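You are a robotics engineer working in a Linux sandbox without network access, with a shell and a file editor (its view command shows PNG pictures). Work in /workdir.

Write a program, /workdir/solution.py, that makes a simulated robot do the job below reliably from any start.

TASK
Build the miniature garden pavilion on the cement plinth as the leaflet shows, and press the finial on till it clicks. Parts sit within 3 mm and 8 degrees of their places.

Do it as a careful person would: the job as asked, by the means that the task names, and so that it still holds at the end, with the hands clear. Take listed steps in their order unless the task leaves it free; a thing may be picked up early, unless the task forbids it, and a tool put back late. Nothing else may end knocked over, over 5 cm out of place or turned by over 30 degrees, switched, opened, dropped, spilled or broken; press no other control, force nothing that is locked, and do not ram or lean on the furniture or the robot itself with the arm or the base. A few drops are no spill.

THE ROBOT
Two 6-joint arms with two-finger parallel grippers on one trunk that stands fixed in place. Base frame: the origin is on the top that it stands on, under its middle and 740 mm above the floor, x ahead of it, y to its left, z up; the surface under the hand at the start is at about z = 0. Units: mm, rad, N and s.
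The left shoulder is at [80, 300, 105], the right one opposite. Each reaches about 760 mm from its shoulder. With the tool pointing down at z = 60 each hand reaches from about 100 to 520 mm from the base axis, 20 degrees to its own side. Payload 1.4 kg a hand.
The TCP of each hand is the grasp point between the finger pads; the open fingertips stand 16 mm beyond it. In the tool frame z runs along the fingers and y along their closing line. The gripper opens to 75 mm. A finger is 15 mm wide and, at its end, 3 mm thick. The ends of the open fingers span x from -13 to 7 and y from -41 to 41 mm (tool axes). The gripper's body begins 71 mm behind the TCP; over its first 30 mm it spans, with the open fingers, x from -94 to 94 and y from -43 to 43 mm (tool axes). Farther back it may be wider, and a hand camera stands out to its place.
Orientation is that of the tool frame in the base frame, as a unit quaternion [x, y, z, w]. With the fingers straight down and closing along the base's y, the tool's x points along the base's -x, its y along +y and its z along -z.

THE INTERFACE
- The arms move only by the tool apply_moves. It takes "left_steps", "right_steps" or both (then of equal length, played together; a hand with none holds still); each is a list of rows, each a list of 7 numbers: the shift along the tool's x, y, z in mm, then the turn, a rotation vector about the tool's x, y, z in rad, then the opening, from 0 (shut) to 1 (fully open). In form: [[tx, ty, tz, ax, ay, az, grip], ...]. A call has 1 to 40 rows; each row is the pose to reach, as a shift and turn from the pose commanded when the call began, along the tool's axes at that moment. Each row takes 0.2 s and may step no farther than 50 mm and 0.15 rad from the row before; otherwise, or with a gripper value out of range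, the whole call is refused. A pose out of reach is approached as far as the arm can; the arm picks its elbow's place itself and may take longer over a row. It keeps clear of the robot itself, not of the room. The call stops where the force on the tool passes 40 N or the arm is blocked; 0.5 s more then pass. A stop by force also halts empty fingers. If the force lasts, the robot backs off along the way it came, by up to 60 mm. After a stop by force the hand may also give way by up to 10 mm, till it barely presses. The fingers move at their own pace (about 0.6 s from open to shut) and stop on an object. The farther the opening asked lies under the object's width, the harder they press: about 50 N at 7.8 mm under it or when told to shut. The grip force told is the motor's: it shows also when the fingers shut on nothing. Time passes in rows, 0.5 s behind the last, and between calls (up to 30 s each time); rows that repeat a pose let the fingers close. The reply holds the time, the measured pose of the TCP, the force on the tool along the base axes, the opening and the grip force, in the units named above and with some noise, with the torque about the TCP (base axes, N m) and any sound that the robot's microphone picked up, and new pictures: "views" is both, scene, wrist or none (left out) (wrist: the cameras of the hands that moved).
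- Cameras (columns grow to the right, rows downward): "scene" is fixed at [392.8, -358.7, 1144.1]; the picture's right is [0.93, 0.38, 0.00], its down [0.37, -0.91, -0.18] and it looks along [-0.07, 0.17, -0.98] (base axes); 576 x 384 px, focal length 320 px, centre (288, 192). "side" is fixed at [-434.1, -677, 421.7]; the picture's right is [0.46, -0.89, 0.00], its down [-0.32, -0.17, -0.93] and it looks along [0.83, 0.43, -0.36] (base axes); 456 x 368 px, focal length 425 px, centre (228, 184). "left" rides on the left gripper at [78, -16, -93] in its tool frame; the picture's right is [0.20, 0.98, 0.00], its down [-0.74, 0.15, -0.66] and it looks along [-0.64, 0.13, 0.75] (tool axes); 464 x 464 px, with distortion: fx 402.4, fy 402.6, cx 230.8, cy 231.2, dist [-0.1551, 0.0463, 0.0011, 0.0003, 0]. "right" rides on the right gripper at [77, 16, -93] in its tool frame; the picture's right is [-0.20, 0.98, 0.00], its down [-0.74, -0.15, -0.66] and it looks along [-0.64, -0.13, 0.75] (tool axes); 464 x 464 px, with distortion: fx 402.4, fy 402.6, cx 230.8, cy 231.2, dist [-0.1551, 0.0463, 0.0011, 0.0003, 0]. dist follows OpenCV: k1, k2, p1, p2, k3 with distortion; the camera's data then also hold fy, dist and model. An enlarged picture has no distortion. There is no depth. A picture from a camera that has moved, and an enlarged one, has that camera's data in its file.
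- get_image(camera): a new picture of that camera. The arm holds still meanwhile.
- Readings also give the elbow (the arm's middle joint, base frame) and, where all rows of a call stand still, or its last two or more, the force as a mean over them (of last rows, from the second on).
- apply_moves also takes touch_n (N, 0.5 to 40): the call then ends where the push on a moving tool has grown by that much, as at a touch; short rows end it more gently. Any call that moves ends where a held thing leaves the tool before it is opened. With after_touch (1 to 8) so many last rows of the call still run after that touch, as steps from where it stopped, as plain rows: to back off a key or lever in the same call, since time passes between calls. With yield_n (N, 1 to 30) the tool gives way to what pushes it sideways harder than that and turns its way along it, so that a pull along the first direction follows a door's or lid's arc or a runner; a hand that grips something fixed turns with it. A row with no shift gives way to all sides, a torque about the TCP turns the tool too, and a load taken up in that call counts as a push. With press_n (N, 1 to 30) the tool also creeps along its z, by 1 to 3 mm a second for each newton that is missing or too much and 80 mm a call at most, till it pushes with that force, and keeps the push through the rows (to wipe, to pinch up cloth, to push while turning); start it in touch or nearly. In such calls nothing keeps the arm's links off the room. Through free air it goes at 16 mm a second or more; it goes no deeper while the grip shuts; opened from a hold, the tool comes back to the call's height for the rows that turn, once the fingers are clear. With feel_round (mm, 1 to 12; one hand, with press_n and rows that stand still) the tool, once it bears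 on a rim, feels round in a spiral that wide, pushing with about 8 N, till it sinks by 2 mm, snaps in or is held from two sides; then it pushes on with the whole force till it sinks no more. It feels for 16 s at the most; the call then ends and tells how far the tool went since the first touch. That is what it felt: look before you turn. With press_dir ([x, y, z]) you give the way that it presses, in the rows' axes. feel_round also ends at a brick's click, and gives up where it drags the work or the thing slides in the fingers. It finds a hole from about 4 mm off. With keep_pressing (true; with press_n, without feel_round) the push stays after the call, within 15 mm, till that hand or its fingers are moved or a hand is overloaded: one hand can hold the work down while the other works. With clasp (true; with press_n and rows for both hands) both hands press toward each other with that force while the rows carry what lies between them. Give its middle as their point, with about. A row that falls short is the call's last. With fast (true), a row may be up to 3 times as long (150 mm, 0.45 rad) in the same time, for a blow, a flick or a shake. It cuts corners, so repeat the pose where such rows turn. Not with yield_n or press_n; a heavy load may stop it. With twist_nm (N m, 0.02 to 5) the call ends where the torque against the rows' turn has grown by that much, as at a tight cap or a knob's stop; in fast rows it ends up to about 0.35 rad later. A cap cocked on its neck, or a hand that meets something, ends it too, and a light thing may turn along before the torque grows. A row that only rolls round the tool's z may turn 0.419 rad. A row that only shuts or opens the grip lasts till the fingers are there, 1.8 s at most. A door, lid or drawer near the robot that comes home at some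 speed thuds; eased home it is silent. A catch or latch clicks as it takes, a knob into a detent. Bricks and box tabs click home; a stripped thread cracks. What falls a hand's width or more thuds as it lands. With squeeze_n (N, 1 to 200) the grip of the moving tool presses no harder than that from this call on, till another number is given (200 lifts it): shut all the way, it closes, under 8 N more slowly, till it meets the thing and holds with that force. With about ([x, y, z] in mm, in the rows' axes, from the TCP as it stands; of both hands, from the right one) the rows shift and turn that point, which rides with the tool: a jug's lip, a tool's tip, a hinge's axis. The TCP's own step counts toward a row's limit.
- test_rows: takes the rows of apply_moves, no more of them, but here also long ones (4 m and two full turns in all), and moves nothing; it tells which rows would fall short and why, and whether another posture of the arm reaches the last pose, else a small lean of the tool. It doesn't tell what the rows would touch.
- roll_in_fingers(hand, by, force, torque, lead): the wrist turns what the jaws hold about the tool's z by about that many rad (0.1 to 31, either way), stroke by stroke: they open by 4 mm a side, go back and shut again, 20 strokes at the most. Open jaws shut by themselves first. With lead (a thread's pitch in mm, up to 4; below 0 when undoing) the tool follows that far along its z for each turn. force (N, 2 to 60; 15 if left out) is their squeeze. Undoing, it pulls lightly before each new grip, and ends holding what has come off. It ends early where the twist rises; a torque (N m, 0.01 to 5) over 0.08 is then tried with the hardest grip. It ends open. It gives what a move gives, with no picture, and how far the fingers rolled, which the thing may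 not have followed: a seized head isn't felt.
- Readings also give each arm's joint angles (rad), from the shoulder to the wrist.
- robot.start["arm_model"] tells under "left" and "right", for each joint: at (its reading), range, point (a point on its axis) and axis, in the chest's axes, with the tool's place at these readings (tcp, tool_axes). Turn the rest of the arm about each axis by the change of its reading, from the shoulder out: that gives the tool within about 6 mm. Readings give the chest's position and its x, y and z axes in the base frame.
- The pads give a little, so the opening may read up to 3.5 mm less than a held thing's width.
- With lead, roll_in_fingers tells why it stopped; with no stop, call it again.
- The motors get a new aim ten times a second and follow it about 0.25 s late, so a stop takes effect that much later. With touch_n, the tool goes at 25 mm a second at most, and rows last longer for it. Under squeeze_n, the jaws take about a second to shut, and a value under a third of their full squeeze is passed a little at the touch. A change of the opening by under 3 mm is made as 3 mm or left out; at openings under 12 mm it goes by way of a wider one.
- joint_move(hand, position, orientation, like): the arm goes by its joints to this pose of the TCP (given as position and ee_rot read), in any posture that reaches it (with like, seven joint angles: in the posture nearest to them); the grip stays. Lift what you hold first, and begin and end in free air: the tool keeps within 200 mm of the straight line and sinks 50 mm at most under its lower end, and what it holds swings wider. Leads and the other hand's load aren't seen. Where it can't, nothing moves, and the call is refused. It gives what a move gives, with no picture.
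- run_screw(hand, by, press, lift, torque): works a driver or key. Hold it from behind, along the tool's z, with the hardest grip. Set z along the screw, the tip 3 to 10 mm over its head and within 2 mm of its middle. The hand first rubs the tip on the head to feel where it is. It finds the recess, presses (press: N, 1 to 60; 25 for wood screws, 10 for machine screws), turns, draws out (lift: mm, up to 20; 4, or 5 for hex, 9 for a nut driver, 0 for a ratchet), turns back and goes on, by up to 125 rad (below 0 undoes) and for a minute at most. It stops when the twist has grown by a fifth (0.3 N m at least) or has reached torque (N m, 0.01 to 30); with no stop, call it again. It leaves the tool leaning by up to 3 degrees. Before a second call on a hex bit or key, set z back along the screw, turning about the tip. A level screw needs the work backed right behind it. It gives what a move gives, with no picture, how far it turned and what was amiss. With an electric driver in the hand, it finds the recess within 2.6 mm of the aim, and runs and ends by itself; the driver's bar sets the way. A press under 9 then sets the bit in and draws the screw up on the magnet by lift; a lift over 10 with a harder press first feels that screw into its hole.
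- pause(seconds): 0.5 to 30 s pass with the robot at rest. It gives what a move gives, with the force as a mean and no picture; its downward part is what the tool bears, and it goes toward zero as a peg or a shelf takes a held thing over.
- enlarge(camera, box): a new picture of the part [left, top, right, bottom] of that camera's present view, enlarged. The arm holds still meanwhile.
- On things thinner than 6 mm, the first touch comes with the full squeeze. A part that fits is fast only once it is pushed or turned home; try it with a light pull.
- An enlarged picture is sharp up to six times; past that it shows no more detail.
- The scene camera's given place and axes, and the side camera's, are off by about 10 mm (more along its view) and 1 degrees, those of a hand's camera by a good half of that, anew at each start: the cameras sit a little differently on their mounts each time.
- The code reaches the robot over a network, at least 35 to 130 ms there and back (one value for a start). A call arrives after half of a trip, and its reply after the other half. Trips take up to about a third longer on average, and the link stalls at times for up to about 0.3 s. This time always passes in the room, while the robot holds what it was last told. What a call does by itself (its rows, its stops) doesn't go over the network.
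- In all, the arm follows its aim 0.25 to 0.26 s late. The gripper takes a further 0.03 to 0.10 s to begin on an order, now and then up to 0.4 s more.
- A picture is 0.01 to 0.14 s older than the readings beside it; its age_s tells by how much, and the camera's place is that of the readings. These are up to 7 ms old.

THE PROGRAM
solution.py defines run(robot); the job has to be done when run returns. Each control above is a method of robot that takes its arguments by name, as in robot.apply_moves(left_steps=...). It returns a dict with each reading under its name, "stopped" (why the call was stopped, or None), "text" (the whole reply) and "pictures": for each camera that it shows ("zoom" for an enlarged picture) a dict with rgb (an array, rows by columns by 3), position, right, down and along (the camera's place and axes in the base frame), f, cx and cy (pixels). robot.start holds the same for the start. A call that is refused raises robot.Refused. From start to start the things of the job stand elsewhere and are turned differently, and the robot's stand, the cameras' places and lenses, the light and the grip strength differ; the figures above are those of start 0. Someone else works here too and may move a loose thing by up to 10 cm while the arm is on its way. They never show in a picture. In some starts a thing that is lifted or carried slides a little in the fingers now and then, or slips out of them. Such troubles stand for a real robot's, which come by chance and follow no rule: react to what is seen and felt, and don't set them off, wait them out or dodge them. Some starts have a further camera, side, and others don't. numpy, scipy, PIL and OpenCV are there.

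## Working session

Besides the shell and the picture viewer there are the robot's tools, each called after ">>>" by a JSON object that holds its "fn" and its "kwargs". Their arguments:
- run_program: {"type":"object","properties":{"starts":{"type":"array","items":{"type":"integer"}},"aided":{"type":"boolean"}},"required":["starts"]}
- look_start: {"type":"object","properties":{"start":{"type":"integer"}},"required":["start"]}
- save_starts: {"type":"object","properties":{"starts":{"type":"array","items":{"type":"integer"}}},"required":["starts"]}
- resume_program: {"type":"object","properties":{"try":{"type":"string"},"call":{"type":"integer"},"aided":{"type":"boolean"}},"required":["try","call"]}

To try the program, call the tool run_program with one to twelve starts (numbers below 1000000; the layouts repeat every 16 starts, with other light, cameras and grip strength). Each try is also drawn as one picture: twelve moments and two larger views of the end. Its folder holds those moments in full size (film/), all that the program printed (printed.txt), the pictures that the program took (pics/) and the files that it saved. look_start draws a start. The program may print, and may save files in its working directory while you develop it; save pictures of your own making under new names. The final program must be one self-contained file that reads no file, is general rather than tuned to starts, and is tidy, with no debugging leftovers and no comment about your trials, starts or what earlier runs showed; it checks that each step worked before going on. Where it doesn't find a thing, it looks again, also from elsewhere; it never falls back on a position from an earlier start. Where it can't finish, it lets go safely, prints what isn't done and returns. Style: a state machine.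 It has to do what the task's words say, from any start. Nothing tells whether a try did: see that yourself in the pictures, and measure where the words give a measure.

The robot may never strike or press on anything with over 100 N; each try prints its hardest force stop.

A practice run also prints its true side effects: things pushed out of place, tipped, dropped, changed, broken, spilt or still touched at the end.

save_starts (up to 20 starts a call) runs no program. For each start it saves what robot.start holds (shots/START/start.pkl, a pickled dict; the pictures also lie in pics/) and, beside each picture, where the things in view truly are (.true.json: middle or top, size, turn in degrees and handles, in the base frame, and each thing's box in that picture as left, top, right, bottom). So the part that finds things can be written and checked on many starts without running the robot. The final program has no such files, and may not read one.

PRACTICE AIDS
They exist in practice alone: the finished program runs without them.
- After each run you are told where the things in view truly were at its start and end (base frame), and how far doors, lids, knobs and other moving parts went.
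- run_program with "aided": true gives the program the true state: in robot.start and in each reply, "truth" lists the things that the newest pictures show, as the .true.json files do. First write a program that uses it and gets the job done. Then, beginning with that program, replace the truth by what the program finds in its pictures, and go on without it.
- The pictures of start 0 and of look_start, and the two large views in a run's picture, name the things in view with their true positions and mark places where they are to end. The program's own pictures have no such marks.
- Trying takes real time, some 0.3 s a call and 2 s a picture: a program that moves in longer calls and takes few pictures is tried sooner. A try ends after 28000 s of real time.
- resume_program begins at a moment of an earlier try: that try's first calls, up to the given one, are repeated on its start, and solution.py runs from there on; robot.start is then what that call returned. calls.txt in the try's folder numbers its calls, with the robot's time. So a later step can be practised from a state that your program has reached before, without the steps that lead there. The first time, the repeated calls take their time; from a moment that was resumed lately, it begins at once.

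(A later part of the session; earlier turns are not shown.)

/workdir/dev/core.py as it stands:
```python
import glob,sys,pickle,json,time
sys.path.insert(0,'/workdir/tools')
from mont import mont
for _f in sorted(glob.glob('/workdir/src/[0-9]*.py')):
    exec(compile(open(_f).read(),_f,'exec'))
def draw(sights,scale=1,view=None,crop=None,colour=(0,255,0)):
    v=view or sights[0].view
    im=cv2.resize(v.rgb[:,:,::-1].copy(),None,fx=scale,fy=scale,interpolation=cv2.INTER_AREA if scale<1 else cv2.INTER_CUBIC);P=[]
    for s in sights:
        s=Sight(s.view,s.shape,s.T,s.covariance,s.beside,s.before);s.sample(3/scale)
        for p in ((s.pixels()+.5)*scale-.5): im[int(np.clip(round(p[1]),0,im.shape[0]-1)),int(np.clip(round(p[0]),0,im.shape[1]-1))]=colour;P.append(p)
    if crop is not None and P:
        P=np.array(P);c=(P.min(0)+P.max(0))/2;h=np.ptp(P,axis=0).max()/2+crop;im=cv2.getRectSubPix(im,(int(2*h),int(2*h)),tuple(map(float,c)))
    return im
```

```bash
cd /workdir && cat src/35_vision.py; cat dev/inject.py
```

```text
# ----------------------------------------------------------------------------
# Vision: a shape's pose is found by laying its edges on those of a picture.
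# ----------------------------------------------------------------------------

def told_pose(picture):
    return pose(nearest_rotation(np.array([picture[k] for k in ("right", "down", "along")], float).T), picture["position"])


class Camera(Frame):
    """cast: by how much its colours are off, going by the blue of the table top in its first picture."""
    BLUE = np.array([-0.245, -0.135])

    def __init__(self, belief, parent, local, covariance, picture):
        super().__init__(belief, parent, local, covariance)
        logs = np.log(cv2.blur(np.ascontiguousarray(picture["rgb"]), (5, 5)).reshape(-1, 3) + 8.0)
        off = -np.diff(logs[logs[:, 1] > 4.3]) - self.BLUE
        blue = off[(np.abs(off) < 0.16).all(1)]
        self.cast = np.median(blue, 0) if len(blue) > 0.03 * len(logs) else np.zeros(2)


class View:
    """A picture without distortion, taken by a camera."""
    MARGIN = 60

    def __init__(self, picture, camera):
        self.camera, self.f, self.centre = camera, picture["f"], np.array([picture["cx"], picture["cy"]]) - 0.5
        self.rgb = np.ascontiguousarray(picture["rgb"])
        self.size = np.array(self.rgb.shape[1::-1])
        self.image = cv2.GaussianBlur(np.log(self.rgb.astype(np.float32) + 25), (0, 0), 0.8)
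        self.grain = float(np.median(np.linalg.norm(self.image[2::3, ::3] - self.image[:-2:3, ::3], axis=2))) / 2
        self._coarse, self._masks = {}, {}

    @cached_property
    def colours(self):
        """Each pixel's hue in degrees, its saturation and its brightness."""
        rgb = cv2.GaussianBlur(self.rgb.astype(np.float32), (0, 0), 0.8)
        red, green, blue = cv2.split(np.log(rgb + 8))
        saturation, hue = cv2.cartToPolar(red - green - float(self.camera.cast[0] + 0.01),
                                          green - blue - float(self.camera.cast[1] + 0.06), angleInDegrees=True)
        return hue, saturation, rgb[..., 1]

    def mask(self, colour):
        if colour not in self._masks:
            self._masks[colour] = colour.mask(self).astype(np.float32)
        return self._masks[colour]

    def project(self, points):
        """The pixels of points that are given in the camera's frame."""
        return points[..., :2] / np.maximum(points[..., 2:], 1.0) * self.f + self.centre

    def at(self, image, points):
        """What an image of this view holds at these points of the room; 0 outside of it."""
        pixels = self.project(carry(inverse(self.camera.T), np.atleast_2d(points))).astype(np.float32)
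        pixels = pixels.reshape(len(pixels), -1, 2)
        return cv2.remap(image, pixels, None, cv2.INTER_LINEAR).reshape(np.shape(points)[:-1])

    def contains(self, pixels, border=4):
        return ((pixels > border) & (pixels < self.size - 1 - border)).all(-1)

    def edge_offsets(self, pixels, normals, reach):
        """For each pixel: how far along its normal edges of the same direction lie, and how sure each is."""
        steps = np.arange(-reach - 2, reach + 3)
        along = normals[:, ::-1] * [1, -1]
        strips = []
        for side in -2, 0, 2:
            at = (pixels[:, None] + normals[:, None] * steps[:, None] + side * along[:, None]).astype(np.float32)
            strips.append(cv2.remap(self.image, at[..., 0], at[..., 1], cv2.INTER_LINEAR, borderMode=cv2.BORDER_REPLICATE))
        mean = sum(strips) / 3
        across = np.linalg.norm(mean[:, 2:] - mean[:, :-2], axis=2) / 2
        lengthwise = np.linalg.norm(strips[2] - strips[0], axis=2)[:, 2:-2] / 4
        a, b, c = across[:, :-2], across[:, 1:-1], across[:, 2:]
        floor = 0.005 + 1.2 * self.grain
        peak = (b >= a) & (b > c) & (b > floor) & (lengthwise < 0.5 * b + self.grain)
        offsets = steps[2:-2] + np.clip(0.5 * (a - c) / np.minimum(a - 2 * b + c, -1e-9), -1, 1)
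        return offsets, np.where(peak, np.minimum(np.sqrt(b / (5 * floor)), 1), 0)

    def coarse_edges(self, shrink):
        """Smooth maps of the edges in 12 directions, on a grid that is shrink pixels wide."""
        if shrink not in self._coarse:
            small = cv2.resize(self.image, None, fx=1 / shrink, fy=1 / shrink, interpolation=cv2.INTER_AREA)
            gx, gy = cv2.Sobel(small, cv2.CV_32F, 1, 0) / 8, cv2.Sobel(small, cv2.CV_32F, 0, 1) / 8
            maps = []
            for a in np.arange(12) * np.pi / 12:
                across = np.linalg.norm(gx * np.cos(a) + gy * np.sin(a), axis=2)
                along = np.linalg.norm(gy * np.cos(a) - gx * np.sin(a), axis=2)
                edge = np.sqrt(np.clip((across - 1.5 * along - 0.5 * self.grain) / 0.08, 0, 1))
                maps.append(cv2.GaussianBlur(edge, (0, 0), 0.8) - 0.7 * cv2.GaussianBlur(edge, (0, 0), 4))
            self._coarse[shrink] = np.pad(np.array(maps, np.float32), [(0, 0)] + [(self.MARGIN, self.MARGIN)] * 2)
        return self._coarse[shrink]


class Sight:
    """A shape in a view. T: its pose in the camera's frame, expected with this covariance.
    beside, before: (shape, pose, halo) of what may hide it, in its own frame and in the camera's."""
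    EDGE_NOISE = 1.5

    def __init__(self, view, shape, T, covariance, beside=(), before=()):
        self.view, self.shape, self.beside, self.before = view, shape, beside, before
        self.T, self.expected, self.covariance, self.firmness = T, T, covariance, np.linalg.inv(covariance)

    def showing(self, points):
        """Which of these points of the shape the camera can see."""
        back, seen = inverse(self.T), carry(self.T, points)
        keep = np.flatnonzero(self.view.contains(self.view.project(seen)) & (seen[:, 2] > 15))
        covers = [(self.shape, np.eye(4), -0.12), *self.beside] + [(s, back @ T, halo) for s, T, halo in self.before]
        for shape, T, halo in covers:
            into = inverse(T)
            keep = keep[~shape.hides(carry(into, points[keep]), carry(into, back[:3, 3]), halo)]
        return keep

    def sample(self, step=5.0):
        """Spreads points over the edges that show."""
        lines = self.shape.edges(inverse(self.T)[:3, 3])
        ends = self.view.project(carry(self.T, lines))
        span = np.linalg.norm(ends[:, 1] - ends[:, 0], axis=1) + 1e-9
        marks = np.r_[0, np.cumsum(np.minimum(span, 1500) * (carry(self.T, lines)[..., 2] > 15).all(1))]
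        at = np.arange(step / 2, marks[-1], step)
        line = np.searchsorted(marks, at) - 1
        points = lines[line, 0] + (lines[line, 1] - lines[line, 0]) * ((at - marks[line]) / np.diff(marks)[line])[:, None]
        keep = self.showing(points)
        self.points = points[keep]
        self.normals = ((ends[:, 1] - ends[:, 0]) / span[:, None])[line[keep], ::-1] * [-1, 1]
        return len(keep)

    def pixels(self):
        return self.view.project(carry(self.T, self.points))

    def rates(self, directions):
        """How the points move along these picture directions as the pose changes."""
        Q = carry(self.T, self.points)
        g = np.c_[directions, -(directions * Q[:, :2]).sum(1) / Q[:, 2]] * self.view.f / Q[:, 2:] @ self.T[:3, :3]
        return np.c_[g, np.cross(self.points, g)]

    def refine(self, widths):
        """Fits the pose to ever nearer edges. support: the share of the shape's edges that the picture bears out."""
        self.support, self.information, self.pull = 0.0, np.zeros((6, 6)), np.zeros(6)
        for width in widths:
            if self.sample() < 6:
                return
            start, rows = self.pixels(), np.arange(len(self.points))
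            offsets, sureness = self.view.edge_offsets(start, self.normals, int(2.5 * width) + 1)
            for last in False, False, False, False, True:
                left = offsets - ((self.pixels() - start) * self.normals).sum(1)[:, None]
                weights = sureness / (1 + (left / width) ** 2) ** 2
                best, J = weights.argmax(1), self.rates(self.normals)
                weighted = J.T * weights[rows, best] / max(self.EDGE_NOISE, width) ** 2
                self.information, self.pull = weighted @ J, weighted @ left[rows, best]
                if not last:
                    self.T = nudge(self.T, np.linalg.solve(self.information + self.firmness,
                                                           self.pull + self.firmness @ gap(self.T, self.expected)))
            self.support = float((sureness / (1 + (left / 1.6) ** 2) ** 2).max(1).mean())

    @property
    def strain(self):
        off = gap(self.expected, self.T)
        return float(off @ self.firmness @ off)

    def shares(self, colour):
        """How much of what faces the camera is in sight, and how much of that has this colour."""
        skin = self.shape.skin
        seen = skin[self.showing(skin)]
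        if len(seen) < 3:
            return 0.0, 0.0
        facing = (~self.shape.hides(skin, inverse(self.T)[:3, 3])).sum()
        return len(seen) / facing, float(self.view.at(self.view.mask(colour), carry(self.view.camera.T @ self.T, seen)).mean())

    def is_of(self, colour):
        """Whether the shape is there: by its edges alone, or by them and its colour."""
        return self.merit > 0.62 or self.merit > 0.45 and self.shares(colour)[1] > 0.2

    def apartness(self, colour):
        """How much of what lies right around the shape has another colour."""
        outline = cv2.convexHull(self.view.project(carry(self.T, self.shape.corners)).astype(np.int32))
        ring = cv2.fillConvexPoly(cv2.polylines(np.zeros(self.view.size[::-1], np.uint8), [outline], True, 1, 16), outline, 0)
        return 1 - cv2.mean(self.view.mask(colour), ring)[0]

    def guesses(self, draws):
        """Poses that lay the shape's edges on edges of the picture, each with its score, the best first."""
        if self.sample(7.0) < 8:
            return []
        keep = np.linspace(0, len(self.points) - 1, min(len(self.points), 200)).astype(int)
        self.points, self.normals = self.points[keep], self.normals[keep]
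        pixels, C = self.pixels(), self.covariance
        J = np.stack([self.rates(np.tile(d, (len(keep), 1))) for d in np.eye(2)], 1)
        slide = J.mean(0)
        S = slide @ C @ slide.T + np.eye(2)
        gain = C @ slide.T @ np.linalg.inv(S)
        shrink = 3 if np.ptp(pixels, axis=0).max() > 130 else 2
        reach = np.minimum(np.ceil(3 * np.sqrt(np.diag(S)) / shrink), View.MARGIN - 2).astype(int) + 1
        grid = np.stack(np.meshgrid(*[np.arange(-r, r + 1) for r in reach]), -1)
        unlikely = 0.004 * np.einsum("...i,ij,...j", grid * shrink, np.linalg.inv(S), grid * shrink)
        windows = np.lib.stride_tricks.sliding_window_view(self.view.coarse_edges(shrink), grid.shape[:2], axis=(1, 2))
        layer = np.round(np.arctan2(self.normals[:, 1], self.normals[:, 0]) * 12 / np.pi).astype(int) % 12
        random, root, found = np.random.default_rng(0), np.linalg.cholesky(C), []
        for k in range(draws):
            later = k > draws // 2
            change = (found[k % 5][1] if later else 0) + root @ random.normal(size=6) * (0.4 if later else 1.1) * (k > 0)
            change -= gain @ slide @ change
            cells = np.round((pixels + J @ change + 0.5) / shrink - 0.5).astype(int) + View.MARGIN - reach
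            cells = np.clip(cells, 0, np.array(windows.shape[2:0:-1]) - 1)
            score = windows[layer, cells[:, 1], cells[:, 0]].mean(0) - unlikely
            best = np.unravel_index(score.argmax(), score.shape)
            found = sorted(found + [(score[best], change + gain @ (grid[best] * shrink))], key=lambda each: -each[0])
        chosen = []
        for score, change in found:
            if all(((J @ (change - other)) ** 2).sum(1).mean() > 9 for _, other in chosen):
                chosen.append((score, change))
        return [(score, nudge(self.T, change)) for score, change in chosen]

    def blur(self):
        """By how many pixels the edges may lie off where they are expected."""
        J = self.rates(self.normals)
        return np.sqrt(np.einsum("ni,ij,nj->", J, self.covariance, J) / len(J))

    @property
    def merit(self):
        return self.support * min(len(self.points) / 12, 1) - 0.003 * self.strain

    @property
    def evidence(self):
        """Unlike merit, this does not gain from a pose in which faint edges would be hidden."""
        return (self.support - 0.15) * len(self.points)

    def search(self, count=3, draws=50):
        """Finds the pose, from as far as it may be."""
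        if self.sample() >= 6 and self.blur() > 1.5:
            tried = []
            for self.T in [self.T] + [T for _, T in self.guesses(draws)[:count]]:
                self.refine((4.0, 2.2, 1.2))
                tried.append((self.merit, self.T))
            self.T = max(tried, key=lambda each: each[0])[1]
        self.refine((1.8, 1.2))
        return self


def box_around(whole, seen, radius):
    """The part of a camera's picture that shows a ball, whose middle is given in the camera's frame."""
    size = np.array(whole["rgb"].shape[1::-1])
    part = size * np.clip(2 * radius * whole["f"] / seen[2] / size.min(), 1 / 8, 1)
    corner = np.clip(seen[:2] / seen[2] * whole["f"] + [whole["cx"], whole["cy"]] - part / 2, 0, size - part)
    return np.r_[corner, corner + part].astype(int).tolist()


def mosaic(whole, tiles, zoom):
    """One sharp picture from enlarged tiles, each matched in brightness to the whole picture."""
    size = tuple(zoom * np.array(whole["rgb"].shape[1::-1]))
    plain = cv2.resize(whole["rgb"], size, interpolation=cv2.INTER_CUBIC)
    sharp = dict(whole, rgb=plain.copy(), **{key: whole[key] * zoom for key in ("f", "cx", "cy")})
    for tile in tiles:
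        scale = sharp["f"] / tile["f"]
        M = np.c_[scale * np.eye(2), [sharp[c] - 0.5 - scale * (tile[c] - 0.5) for c in ("cx", "cy")]]
        laid = cv2.warpAffine(tile["rgb"], M, size, flags=cv2.INTER_CUBIC, borderMode=cv2.BORDER_REPLICATE)
        inside = cv2.warpAffine(np.ones(tile["rgb"].shape[:2], np.uint8), M, size, flags=cv2.INTER_NEAREST) > 0
        gain = np.median((plain[inside][::7] + 1.0) / (laid[inside][::7] + 1.0))
        sharp["rgb"][inside] = np.clip(laid[inside] * gain, 0, 255)
    return sharp


# ---- development only: lets parts fall, to practise the recovery ----
_RND=np.random.default_rng(int.from_bytes(os.urandom(4),'little'))
_CHANCE={STEP:.4,STOOL:.2,TABLE:.4,POST:.2,SCREEN:0,RAILING:0,FRAME:.4,LARGE_ROOF:.4,SMALL_ROOF:.4,FINIAL:.4}
_SLIP=dict(phase=None,now=None,done=set())
def _phase(n):
    f=getattr(Job,n)
    def g(s):
        part=s.errand.part
        if n=='grasp':
            _SLIP['phase']=None
            if id(part) not in _SLIP['done'] and _RND.random()<_CHANCE[part.kind]: _SLIP['phase']=_RND.choice(['grasp','bring','hover'],p=[.3,.4,.3])
            _SLIP['done'].add(id(part))
        _SLIP['now']=n
        try: return f(s)
        finally: _SLIP['now']=None
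    g.__name__=n;setattr(Job,n,g)
for _n in 'grasp','bring','hover': _phase(_n)
_play=Arm.play
def _slipping(a,aims):
    if a.held and _SLIP['phase'] and _SLIP['phase']==_SLIP['now'] and len(aims)>3:
        _SLIP['phase']=None;k=_RND.integers(len(aims)//2 if _SLIP['now']=='grasp' else 1,len(aims)+1);_play(a,aims[:k])
        _say('  INJECT',a.held.kind.name,_SLIP['now'],'at',_r(a.held.T[:3,3]))
        a.opening=min(a.gap+12,FULL_GAP);_play(a,[a.aim]*3);a.opening=0;_play(a,[a.aim]*2)
        return 'the held thing left the tool'
    return _play(a,aims)
Arm.play=_slipping
```

```bash
cd /workdir && ls runs | tr '\n' ' ' | fold -w 200; echo; cat dev/t_flip2.py; cat dev/t_stop.py; cat dev/ck.py; for d in runs/03[4-9]* runs/04[0-2]*; do [ -f $d/printed.txt ] && grep -H -i -E "left the tool|no longer in the fingers|held thing" $d/printed.txt | cut -c1-200; done
```

```text
002_start1 003_start1 004_start1 005_start1 006_start13 007_start13 008_start13 009_start13 010_start13 011_start13 012_start0 013_start17 013_start18 013_start19 013_start20 013_start21 013_start22 0
13_start23 013_start24 014_start25 014_start26 014_start27 014_start28 014_start29 014_start30 014_start31 015_start13 016_start13 017_start13 018_start17 018_start29 019_start29 020_start29 021_start
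17 021_start29 022_start18 022_start29 023_start18 023_start19 024_start19 025_start32 025_start34 025_start41 025_start42 026_start34 026_start42 027_start34 028_start13 028_start42 029_start48 029_s
tart54 029_start55 029_start59 030_start48 030_start54 030_start55 030_start56 030_start57 030_start62 031_start0 033_start0 034_start62 035_start42 036_start65 036_start66 036_start67 036_start78 037
_start68 037_start69 037_start76 037_start79 038_start68 038_start69 038_start76 038_start79 039_start81 039_start83 039_start84 039_start94 040_start81 041_start101 041_start102 041_start103 041_star
t104 041_start105 041_start106 041_start96 041_start98 042_start112 042_start113 042_start115 042_start116 042_start118 042_start119 042_start120 042_start123 042_start124 042_start125 042_start126 04
2_start127 043_start114 043_start115 043_start117 043_start119 043_start120 043_start123 043_start124 043_start125 
import pickle,sys,types
from core import *
def views(run,name):
    d=glob.glob('/workdir/runs/'+run+'*')[0]
    for s in pickle.load(open(d+'/sights.pkl','rb')):
        if s['name']==name and s['ok'] and s['arm'] and not s['arm']['held'] and lean_of(s['camera']@s['T'])>1:
            rgb=cv2.imread(f"{d}/r{s['n']:03d}.jpg")[:,:,::-1]
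            cam=types.SimpleNamespace(T=s['camera'],cast=np.zeros(2))
            yield s,View(dict(rgb=rgb,f=s['f'],cx=s['centre'][0]+.5,cy=s['centre'][1]+.5),cam)
for run in sys.argv[1:]:
  for s,v in views(run,'grooved post'):
    T=s['camera']@s['T'];m=carry(T,POST.shape.middle);F=flat_pose(*m,np.pi)@pose(p=-m)@T;out=[]
    before=[(gripper_shape(round(s['arm']['gap'])),inverse(s['arm']['mount']),2)]
    for H in T,F:
        ss=[Sight(v,POST.shape,inverse(s['camera'])@shifted(H,H[:3,2]*k),on_top(H,2,2,1),[],before).search(1,8) for k in (-12,-8,-4,0,4,8,12)]
        b=max(ss,key=lambda x:x.evidence);out.append(f'm{b.merit:.2f} e{b.evidence:.0f} n{len(b.points)} k{ss.index(b)}')
    sys.stdout.write(f"{run} v{s['n']} d{length(s['T'][:3,3]):.0f} f{s['f']:.0f} {out}\n")
from ck import *
import time,sys
from multiprocessing import Pool
Arm.leeway=lambda s,q:5 if Room([],[(-380,-900),(900,900)],np.ones((1,3))*5000,0).measure(s,q,75)[1][0]>-12 else 0
RUNS='041_start98 041_start101 041_start103 041_start106'.split()
def stage(run,kind):
    for c in sorted(glob.glob(f'/workdir/runs/{run}/ck*_bring.pkl')):
        j=load(c.split('runs/')[1])
        if j.errand.part.kind is kind: return j
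def one(a):
    run,kn,ri,seed=a;kind=globals()[kn];j=stage(run,kind);w=j.world;part,place=j.errand.part,j.errand.place
    arm=j.errand.arm;arm.held=None;part.known=False;rnd=np.random.default_rng(seed)
    for x in w.arms: x.joints.read(x.HOME,np.zeros(6),np.zeros(6))
    room=w.room(arm)
    while 1:
        T=flat_pose(*(w.plinth.middle[:2]+rnd.uniform(-190,190,2)),0,rnd.uniform(0,6.3))@kind.rests[ri]
        if room.freedom(carry(T,kind.shape.skin)*[1,1,0]+3*Z,0)>0 and T[0,3]>120: break
    out=[];t=time.time()
    for step in range(5):
        w.lay(part,T,1,1);w.snug=False
        e=plan(w,place,[part],[])
        if e is None: w.snug=True;e=plan(w,place,[part],[]);out.append('snug')
        if e is None: out.append('NONE' if any(np.isfinite(pick_costs(w,x,part)[0]).any() for x in w.arms) else 'NOPICK');break
        out.append(f'{e.grasp.tilt}>{"OK" if e.place else round(lean_of(e.put)/DEG)}({e.cost:.0f})')
        if e.place: break
        T=e.put
    return f'{kn}{ri} {run[-3:]} {time.time()-t:.0f}s '+' '.join(out)
if __name__=='__main__':
    jobs=[(run,kn,ri,k) for kn in sys.argv[1:] for ri in range(len(globals()[kn].rests)) if ri or kn=='POST' for k,run in enumerate(RUNS)]
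    with Pool(2) as p:
        for r in p.imap(one,jobs): sys.stdout.write(r+'\n');sys.stdout.flush()
from core import *
import os,types,re
def load(path):
    """offline: the job of a checkpoint"""
    src=open('/workdir/dev/spy.py').read().replace("open('dev.txt','w')","sys.stdout")
    import core
    g=vars(core)
    if '_Un' not in g: exec(src,g);g['_KEEP']=False
    path=glob.glob('/workdir/runs/'+path+'*')[0]
    robot=types.SimpleNamespace(Refused=KeyError)
    u=g['_Un'](open(path,'rb'));u.robot=robot
    job,n,first,top=u.load();robot.start=robot.first=first;job.world.top=lambda:top
    for c in [job.world.scene]+[a.camera for a in job.world.arms]: c.__dict__.setdefault('cast',np.zeros(2))
    for a in job.world.arms: a.__dict__.setdefault('adrift',False);a.__dict__.setdefault('angles',a.q)
    job.world.__dict__.setdefault('snug',False)
    return job
runs/036_start65/printed.txt:bring: the right arm was stopped: stopped in row 1 (right hand): the held thing left the tool; the commanded pose is now the measured one
runs/041_start102/printed.txt:hover: the right arm was stopped: stopped in row 7 (right hand): the held thing left the tool; the commanded pose is now the measured one
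runs/041_start102/printed.txt:grasp: the left arm was stopped: stopped in row 13 (left hand): the held thing left the tool; the commanded pose is now the measured one
```

```bash
cd /workdir && cat dev/spy.py | head -120; sed -n 60,140p src/40_chain.py
```

```text
# ---- development only: logs, overlays, checkpoints ----
import re,pickle,time,traceback,os,glob
_LOG=open('dev.txt','w');_N=[0];_T0=time.time();_SEEN=[];_U=[0];_C=[0];_LAST=[None];_SIGHTS=[]
def _say(*a): __import__("builtins").print(f'{time.time()-_T0:4.0f}',*a,file=_LOG,flush=True)
def _rss(): return f'rss {__import__("resource").getrusage(0).ru_maxrss//1024}'
def _r(v,n=1): return ' '.join(f'{x:.{n}f}' for x in np.ravel(v)).join('()')
def _g(d): return _r(np.r_[d[:3],d[3:]/DEG])
def _wrap(cls,name,after=None,before=None):
    if not hasattr(cls,name): return
    f=getattr(cls,name)
    def g(s,*a,**k):
        c=before(s,*a,**k) if before else None
        r=f(s,*a,**k)
        if after: after(s,r,c,*a,**k)
        return r
    g.__name__=name;setattr(cls,name,g)
def _flush():
    if not _SEEN: return
    v=_SEEN[0][0].view;k=1.5 if v.size[0]<500 else 1;im=cv2.resize(v.rgb[:,:,::-1].copy(),None,fx=k,fy=k,interpolation=cv2.INTER_CUBIC)
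    for s,col in _SEEN:
        s=Sight(s.view,s.shape,s.T,s.covariance,s.beside,s.before)
        if s.sample(3/k):
            p=np.clip(np.round((s.pixels()+.5)*k-.5),0,np.array(im.shape[1::-1])-1).astype(int);im[p[:,1],p[:,0]]=col
    cv2.imwrite(f'v{v.n:03d}.jpg',im,[1,88]);_SEEN.clear()
def _mark(s,col):
    if _SEEN and _SEEN[0][0].view is not s.view: _flush()
    _SEEN.append((s,col))
def _vinit(s,r,c,*a):
    _N[0]+=1;s.n=_N[0]
    if _KEEP and s.size[0]<600: cv2.imwrite(f'r{s.n:03d}.jpg',s.rgb[:,:,::-1],[1,97,cv2.IMWRITE_JPEG_SAMPLING_FACTOR,cv2.IMWRITE_JPEG_SAMPLING_FACTOR_444])
_KEEP=True
_wrap(View,'__init__',_vinit)
def _pic(a,v,c,*x,**k):
    d=gap(a.chain.forward(c),a.chain.forward(a.q))
    if length(d[:3])>.8: _say('     picture moved',_g(d))
    v.arm=dict(side=a.side,q=a.q,aim=a.aim,held=a.held and a.held.kind.name,mount=a.told_mount,F=a.reply[a.side+'_contact_force'],gap=a.gap)
_wrap(Arm,'picture',_pic,lambda a,*x,**k:a.q)
def _srch(s,r,c,*a): _LAST[0]=s
_wrap(Sight,'search',_srch)
def _note(name,s,ok): _SIGHTS.append(dict(name=name,ok=ok,n=s.view.n,f=s.view.f,centre=s.view.centre,T=s.T,expected=s.expected,cov=s.covariance,beside=list(s.beside),before=list(s.before),merit=s.merit,camera=s.view.camera.T,info=s.information,pull=s.pull,arm=getattr(s.view,'arm',None)))
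def _took(w,r,c,f,s):
    name=getattr(getattr(f,'kind',0),'name','fingers');_note(name,s,True)
    _mark(s,(0,255,0));_say(f'    v{s.view.n}',name,f'm{s.merit:.2f} n{len(s.points)} s{s.strain:.0f}',_g(gap(s.expected,s.T)))
_wrap(World,'take_in',_took)
def _obs(w,r,c,t,v,*a):
    if r is not True and _LAST[0] is not c: s=_LAST[0];_note(t.kind.name,s,False);_mark(s,(255,0,255));_say(f'    v{v.n}',t.kind.name,r,f'm{s.merit:.2f} n{len(s.points)}',_r(s.shares(t.kind.colour),2))
_wrap(World,'observe',_obs,lambda w,t,v,*a:_LAST[0])
_wrap(World,'find',lambda w,r,c,t,v,*a,**k:_say('   find',t.kind.name,r,_r(t.middle) if r else '',f'yaw {yaw_of(t.T)/DEG:.0f} lean {lean_of(t.T)/DEG:.0f}' if r else ''))
def _registry():
    R={}
    for n,k in globals().items():
        if isinstance(k,Kind):
            R[n]=k;R[n+'.shape']=k.shape
            for i,g in enumerate(grasps_of(k)): R[f'{n}.g{i}']=g
        elif isinstance(k,Colour): R[n]=k
    for i,g in enumerate(BULB_GRASPS): R[f'bulb{i}']=g
    for i,p in enumerate(p for s in LEAFLET_STEPS for p in s): R[f'place{i}']=p
    return R
_REG=_registry();_IDS={id(v):k for k,v in _REG.items()}
class _P(pickle.Pickler):
    def persistent_id(s,o):
        if isinstance(o,_Robot): return 'robot'
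        if isinstance(o,View): return 'none'
        if isinstance(o,type) and o.__module__==Job.__module__: return 'class:'+o.__name__
        return _IDS.get(id(o))
    def reducer_override(s,o):
        if not isinstance(o,type) and type(o).__module__==Job.__module__ and hasattr(o,'__dict__') and not callable(o):
            import copyreg
            return copyreg._reconstructor,(type(o),object,None),{k:({a:b for a,b in v.items() if a!='pictures'} if k=='reply' else v) for k,v in o.__dict__.items()}
        return NotImplemented
class _Un(pickle.Unpickler):
    def persistent_load(s,p): return s.robot if p=='robot' else None if p=='none' else globals()[p[6:]] if p.startswith('class:') else _REG.get(p)
def _state(n):
    def f(s,*a):
        _say(f'[{n}] t={max(x.reply["t"] for x in s.world.arms):.0f} call={_C[0]}',_rss())
        if n in _STATES:
            with open(f'ck{_C[0]:04d}_{n}.pkl','wb') as o: _P(o).dump((s,_N[0],s.robot.first,s.world.top()))
    return f
_STATES='trace fold_arms survey sweep calibrate choose pick bring set_down check press recover put_away report hook pull judge_plinth'.split()
for _n in _STATES: _wrap(Job,_n,None,_state(_n))
def _chosen(s,r,c):
    e=s.errand
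    if e and r.__name__ in('pick','bring','set_down'): _say('  errand',e.part.kind.name,e.arm.side,'tilt',e.grasp.tilt,'hold',_r(carry(e.grasp.T,PAD)),'cost',round(e.cost,1),'drop',e.drop,'place',_r(e.place.T[:3,3]) if e.place else None)
_wrap(Job,'choose',_chosen)
def _jp(s,r,c):
    e=s.errand
    if s.origin is not None: _say('  plinth',_g(gap(s.origin,s.world.plinth.T@PLINTH_MIDDLE)),'goal',s.stand is not None and _g(gap(s.origin,s.stand)),e and (e.arm.side,_r(e.socket),_r(e.way@s.origin[:3,:3]),round(lean_of(e.pick)/DEG)))
_wrap(Job,'judge_plinth',_jp)
_wrap(Job,'post_watcher',lambda s,r,c:_say('  watcher',s.watcher and _r(s.watcher.camera.T[:3,3]-s.errand.part.middle,0),'own',_r(s.errand.arm.camera.T[:3,3]-s.errand.part.middle,0)))
_wrap(Arm,'lean',lambda a,r,c,p,f:_say('     lean',_r(f),'lag',_r((a.aim-a.q)/DEG),'tool',_r(a.tool.T[:3,3]),_F(a)))
_wrap(Arm,'strive',lambda a,r,c,g:_say('     strive',_r(a.tool_at(g)[:3,3]-a.tool.T[:3,3]),_F(a)))
_print=print
def print(*a,**k):
    _print(*a,**k)
    if not k: _say('>>',*a)
_wrap(Job,'calibrate',lambda s,r,c:_say('  offsets',_r(s.errand.arm.joints.terms/DEG,2),'stand',_g(gap(np.eye(4),s.errand.arm.stand.local)),'hand',_g(gap(np.eye(4),s.errand.arm.hand.local)),'mount',_g(gap(s.errand.arm.told_mount,s.errand.arm.camera.local))))
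def _F(arm): return 'F'+_r(arm.reply[arm.side+'_contact_force'])
def _where(n): return lambda s,r,c:_say(f'  {n} ->{r.__name__} call={_C[0]}',_g(gap(s.over_rim(0),s.errand.part.T)),_F(s.errand.arm),f'runups {_U[0]-c} aim {_r(s.aim.offset@s.over_rim(0)[:2,:2])}' if n=='hover' else '')
for _n in 'hover dip seek sink'.split(): _wrap(Job,_n,_where(_n),lambda s:_U[0])
def _ru(a,r,c,goal,*x): _U[0]+=1;_say('     runup',_r((a.q-goal)/DEG,2),_r(a.tool.T[:3,3]-a.tool_at(goal)[:3,3]))
_wrap(Arm,'run_up',_ru)
_wrap(Job,'reach',lambda s,r,c:_say('  around',_g(s.pad_offset()),'runups',_U[0]-c),lambda s:_U[0])
_wrap(Job,'check',lambda s,r,c:_say('  checked',_g(gap(s.errand.place.T,s.errand.part.local)),'at',_r(s.errand.part.middle)))
_wrap(Arm,'grip',lambda a,r,c,o,*x:_say('  grip',o,a.gap))
class _Robot:
    def __init__(s,r): s.r=r;s.start=r.start;s.first=r.start;s.Refused=r.Refused
    def __getattr__(s,n):
        f=getattr(s.r,n)
        def g(**k):
            r=f(**k);_C[0]+=1
            extra={a:b for a,b in r.items() if a not in s.start and a not in('truth','taken','stopped','stops so far') and not a.endswith(('mean force',)) and not any(w in a for w in('joints allow','of its own','stopped in'))}
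            if re.search('sound|click|thud|hear',r.get('text','')): _say('  SOUND',[l for l in r['text'].split('\n') if re.search('sound|click|thud|hear',l)])
            if n!='test_rows' and (r.get('stopped') or extra): _say('  !!',n,r.get('stopped'),extra)
            return r
        return g
def _dump():
    for s in _SIGHTS:
        for k in 'beside','before': s[k]=[(_IDS.get(id(a)) or (a.solids if isinstance(a,Shape) else (a.centres,a.radius)),T,h) for a,T,h in s[k]]
        masses = [(1, (P[1] + P[2]) / 2, 1.3), (2, (P[2] + P[3]) / 2, 1.1), (3, P[4], 0.45), (4, P[5], 0.4), (5, carry(self.tool, -90 * Z), 0.7)]
        return sum(-0.00981 * kg * self.jacobian(q, carry(links[k], point))[2] * (np.arange(6) <= k) for k, point, kg in masses)

    def solve(self, T):
        """The joint angles for each pose, limits aside; NaN where it is too far."""
        wrist = T[..., :3, :3] @ self.wrist + T[..., :3, 3] - self.base
        bearing, side = np.arctan2(wrist[..., 1], wrist[..., 0]), self.axes[4, 0]
        M = spin(Z, -bearing) @ T[..., :3, :3] @ self.tool[:3, :3].T
        pitch = np.arctan2(side * M[..., 0, 1], side * M[..., 2, 1])
        upper, fore, last = np.linalg.norm(np.diff(self.points[1:5], axis=0), axis=1)
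        shoulder = self.points[1] - self.base
        out = np.hypot(wrist[..., 0], wrist[..., 1]) - shoulder[0] - last * np.sin(pitch)
        up = wrist[..., 2] - shoulder[2] - last * np.cos(pitch)
        cosine = (out ** 2 + up ** 2 - upper ** 2 - fore ** 2) / (2 * upper * fore)
        bend = np.arccos(np.where(np.abs(cosine) < 1, cosine, np.nan))
        lean = np.arctan2(out, up) - np.arctan2(fore * np.sin(bend), upper + fore * np.cos(bend))
        return np.stack([bearing * self.axes[0, 2], lean, bend - self.crook, wrapped(pitch - lean - bend + self.crook),
                         np.arccos(np.clip(M[..., 1, 1], -1, 1)),
                         np.arctan2(side * M[..., 1, 0], -side * M[..., 1, 2])], -1)

    def outreach(self, q):
        """How far the wrist stands out from the upright joint's axis; near that axis the arm would swing wildly."""
        lengths = np.linalg.norm(np.diff(self.points[1:5], axis=0), axis=1)
        leans = np.cumsum(q[..., 1:4], -1) + [0, self.crook, 0]
        return self.points[1, 0] - self.base[0] + np.sin(leans) @ lengths

    def strain(self, q):
        """What a posture costs: little in the middle of the joints' ranges, infinity at their ends."""
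        room = np.minimum(q - self.limits[:, 0], self.limits[:, 1] - q) / DEG
        room[..., ELBOW] = np.minimum(room[..., ELBOW], (q[..., ELBOW] + self.crook) / DEG / 2 - 4)
        room[..., 4] = room[..., 4] / 3 - 2
        room = np.nan_to_num(room, nan=-1)
        return np.where(room.min(-1) > 3, (12 / np.maximum(room, 3) ** 1.3).sum(-1), np.inf)

    def bones(self, q):
        """Points along the links, from the shoulder to the gripper's motor; the links are 45 mm thick around them."""
        links, P = self.links(q), self.points
        motor = carry(self.tool, self.wrist + Z * 50)
        spans = [(1, P[1], P[2], 7), (2, P[2] - 50 * X, P[3], 8), (3, P[3], P[4] - 30 * X, 3), (5, P[5], motor, 2)]
        return np.concatenate([carry(links[..., k, :, :], np.linspace(a, b, n)) for k, a, b, n in spans], -2)


FINGER_FRONT = np.array([(6.3, 0.0, 16), (6.5, 0.8, -11), (6.4, 2.9, -46), (6.4, 3.6, -58)])
FINGER_OUTSIDE = np.array([(6.3, 2.9, 16), (6.5, 7.5, -11), (6.4, 21.9, -46), (6.4, 27, -58)])
FINGER_BACK = np.array([(-4.2, 0, 16), (-17.2, 0.1, 2.5), (-52.6, 2.5, -36), (-94, 3.6, -52)])


@lru_cache(maxsize=None)
def gripper_shape(opening):
    """The fingers, with the edges that the hand's own camera sees, and the body behind them."""
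    shape = Shape().filler(rectangle(106, max(90, opening + 56), -41, 0), -101, -56)
    for side in -1, 1:
        front, outside, back = [(line + Y * opening / 2) * [1, side, 1] for line in (FINGER_FRONT, FINGER_OUTSIDE, FINGER_BACK)]
        shape.stroke(np.vstack([outside[2::-1], front[:3]])).stroke(np.vstack([front[:1], back[:3]]))
        for k in range(3):
            shape.solid(front[k:k + 2], outside[k:k + 2], back[k:k + 2], back[k:k + 2] + 3 * side * Y)
    return shape


@lru_cache(maxsize=None)
def gripper_cloud(opening, camera_side):
    """Points on the gripper and its camera, and for each the least of Room.MARGINS that it has to keep."""
    def along(line, step):
        return np.vstack([np.linspace(a, b, int(length(b - a) / step) + 2) for a, b in zip(line, line[1:])])

    def box(low, high, counts):
        grid = np.stack(np.meshgrid(*map(np.linspace, low, high, counts)), -1).reshape(-1, 3)
        return grid[((grid == low) | (grid == high)).any(1)]

    thick = FINGER_BACK + [[0, 3, 0], [0, 5, 0], [0, 14, 0], [0, 22, 0]]
    lines = [FINGER_FRONT, FINGER_OUTSIDE, FINGER_BACK, thick, (FINGER_FRONT + FINGER_BACK) / 2, (FINGER_OUTSIDE + thick) / 2]
    finger = np.vstack([along(line, 7) for line in lines]) + Y * opening / 2
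    body = box((-94, -45, -101), (12, 45, -62), (6, 5, 2))
    camera = np.vstack([carry(pose(spin(Y, -41 * DEG), (88, 0, -106)), box((-17, -17, -17), (17, 17, 17), (3, 3, 3))),
                        along(np.array([(0, 0, -115), (70, 0, -115)]), 18)])
    points = np.vstack([finger, finger * [1, -1, 1], body, camera + Y * 16 * camera_side])
    return points, (np.arange(len(points)) >= 2 * len(finger)).astype(int)
```

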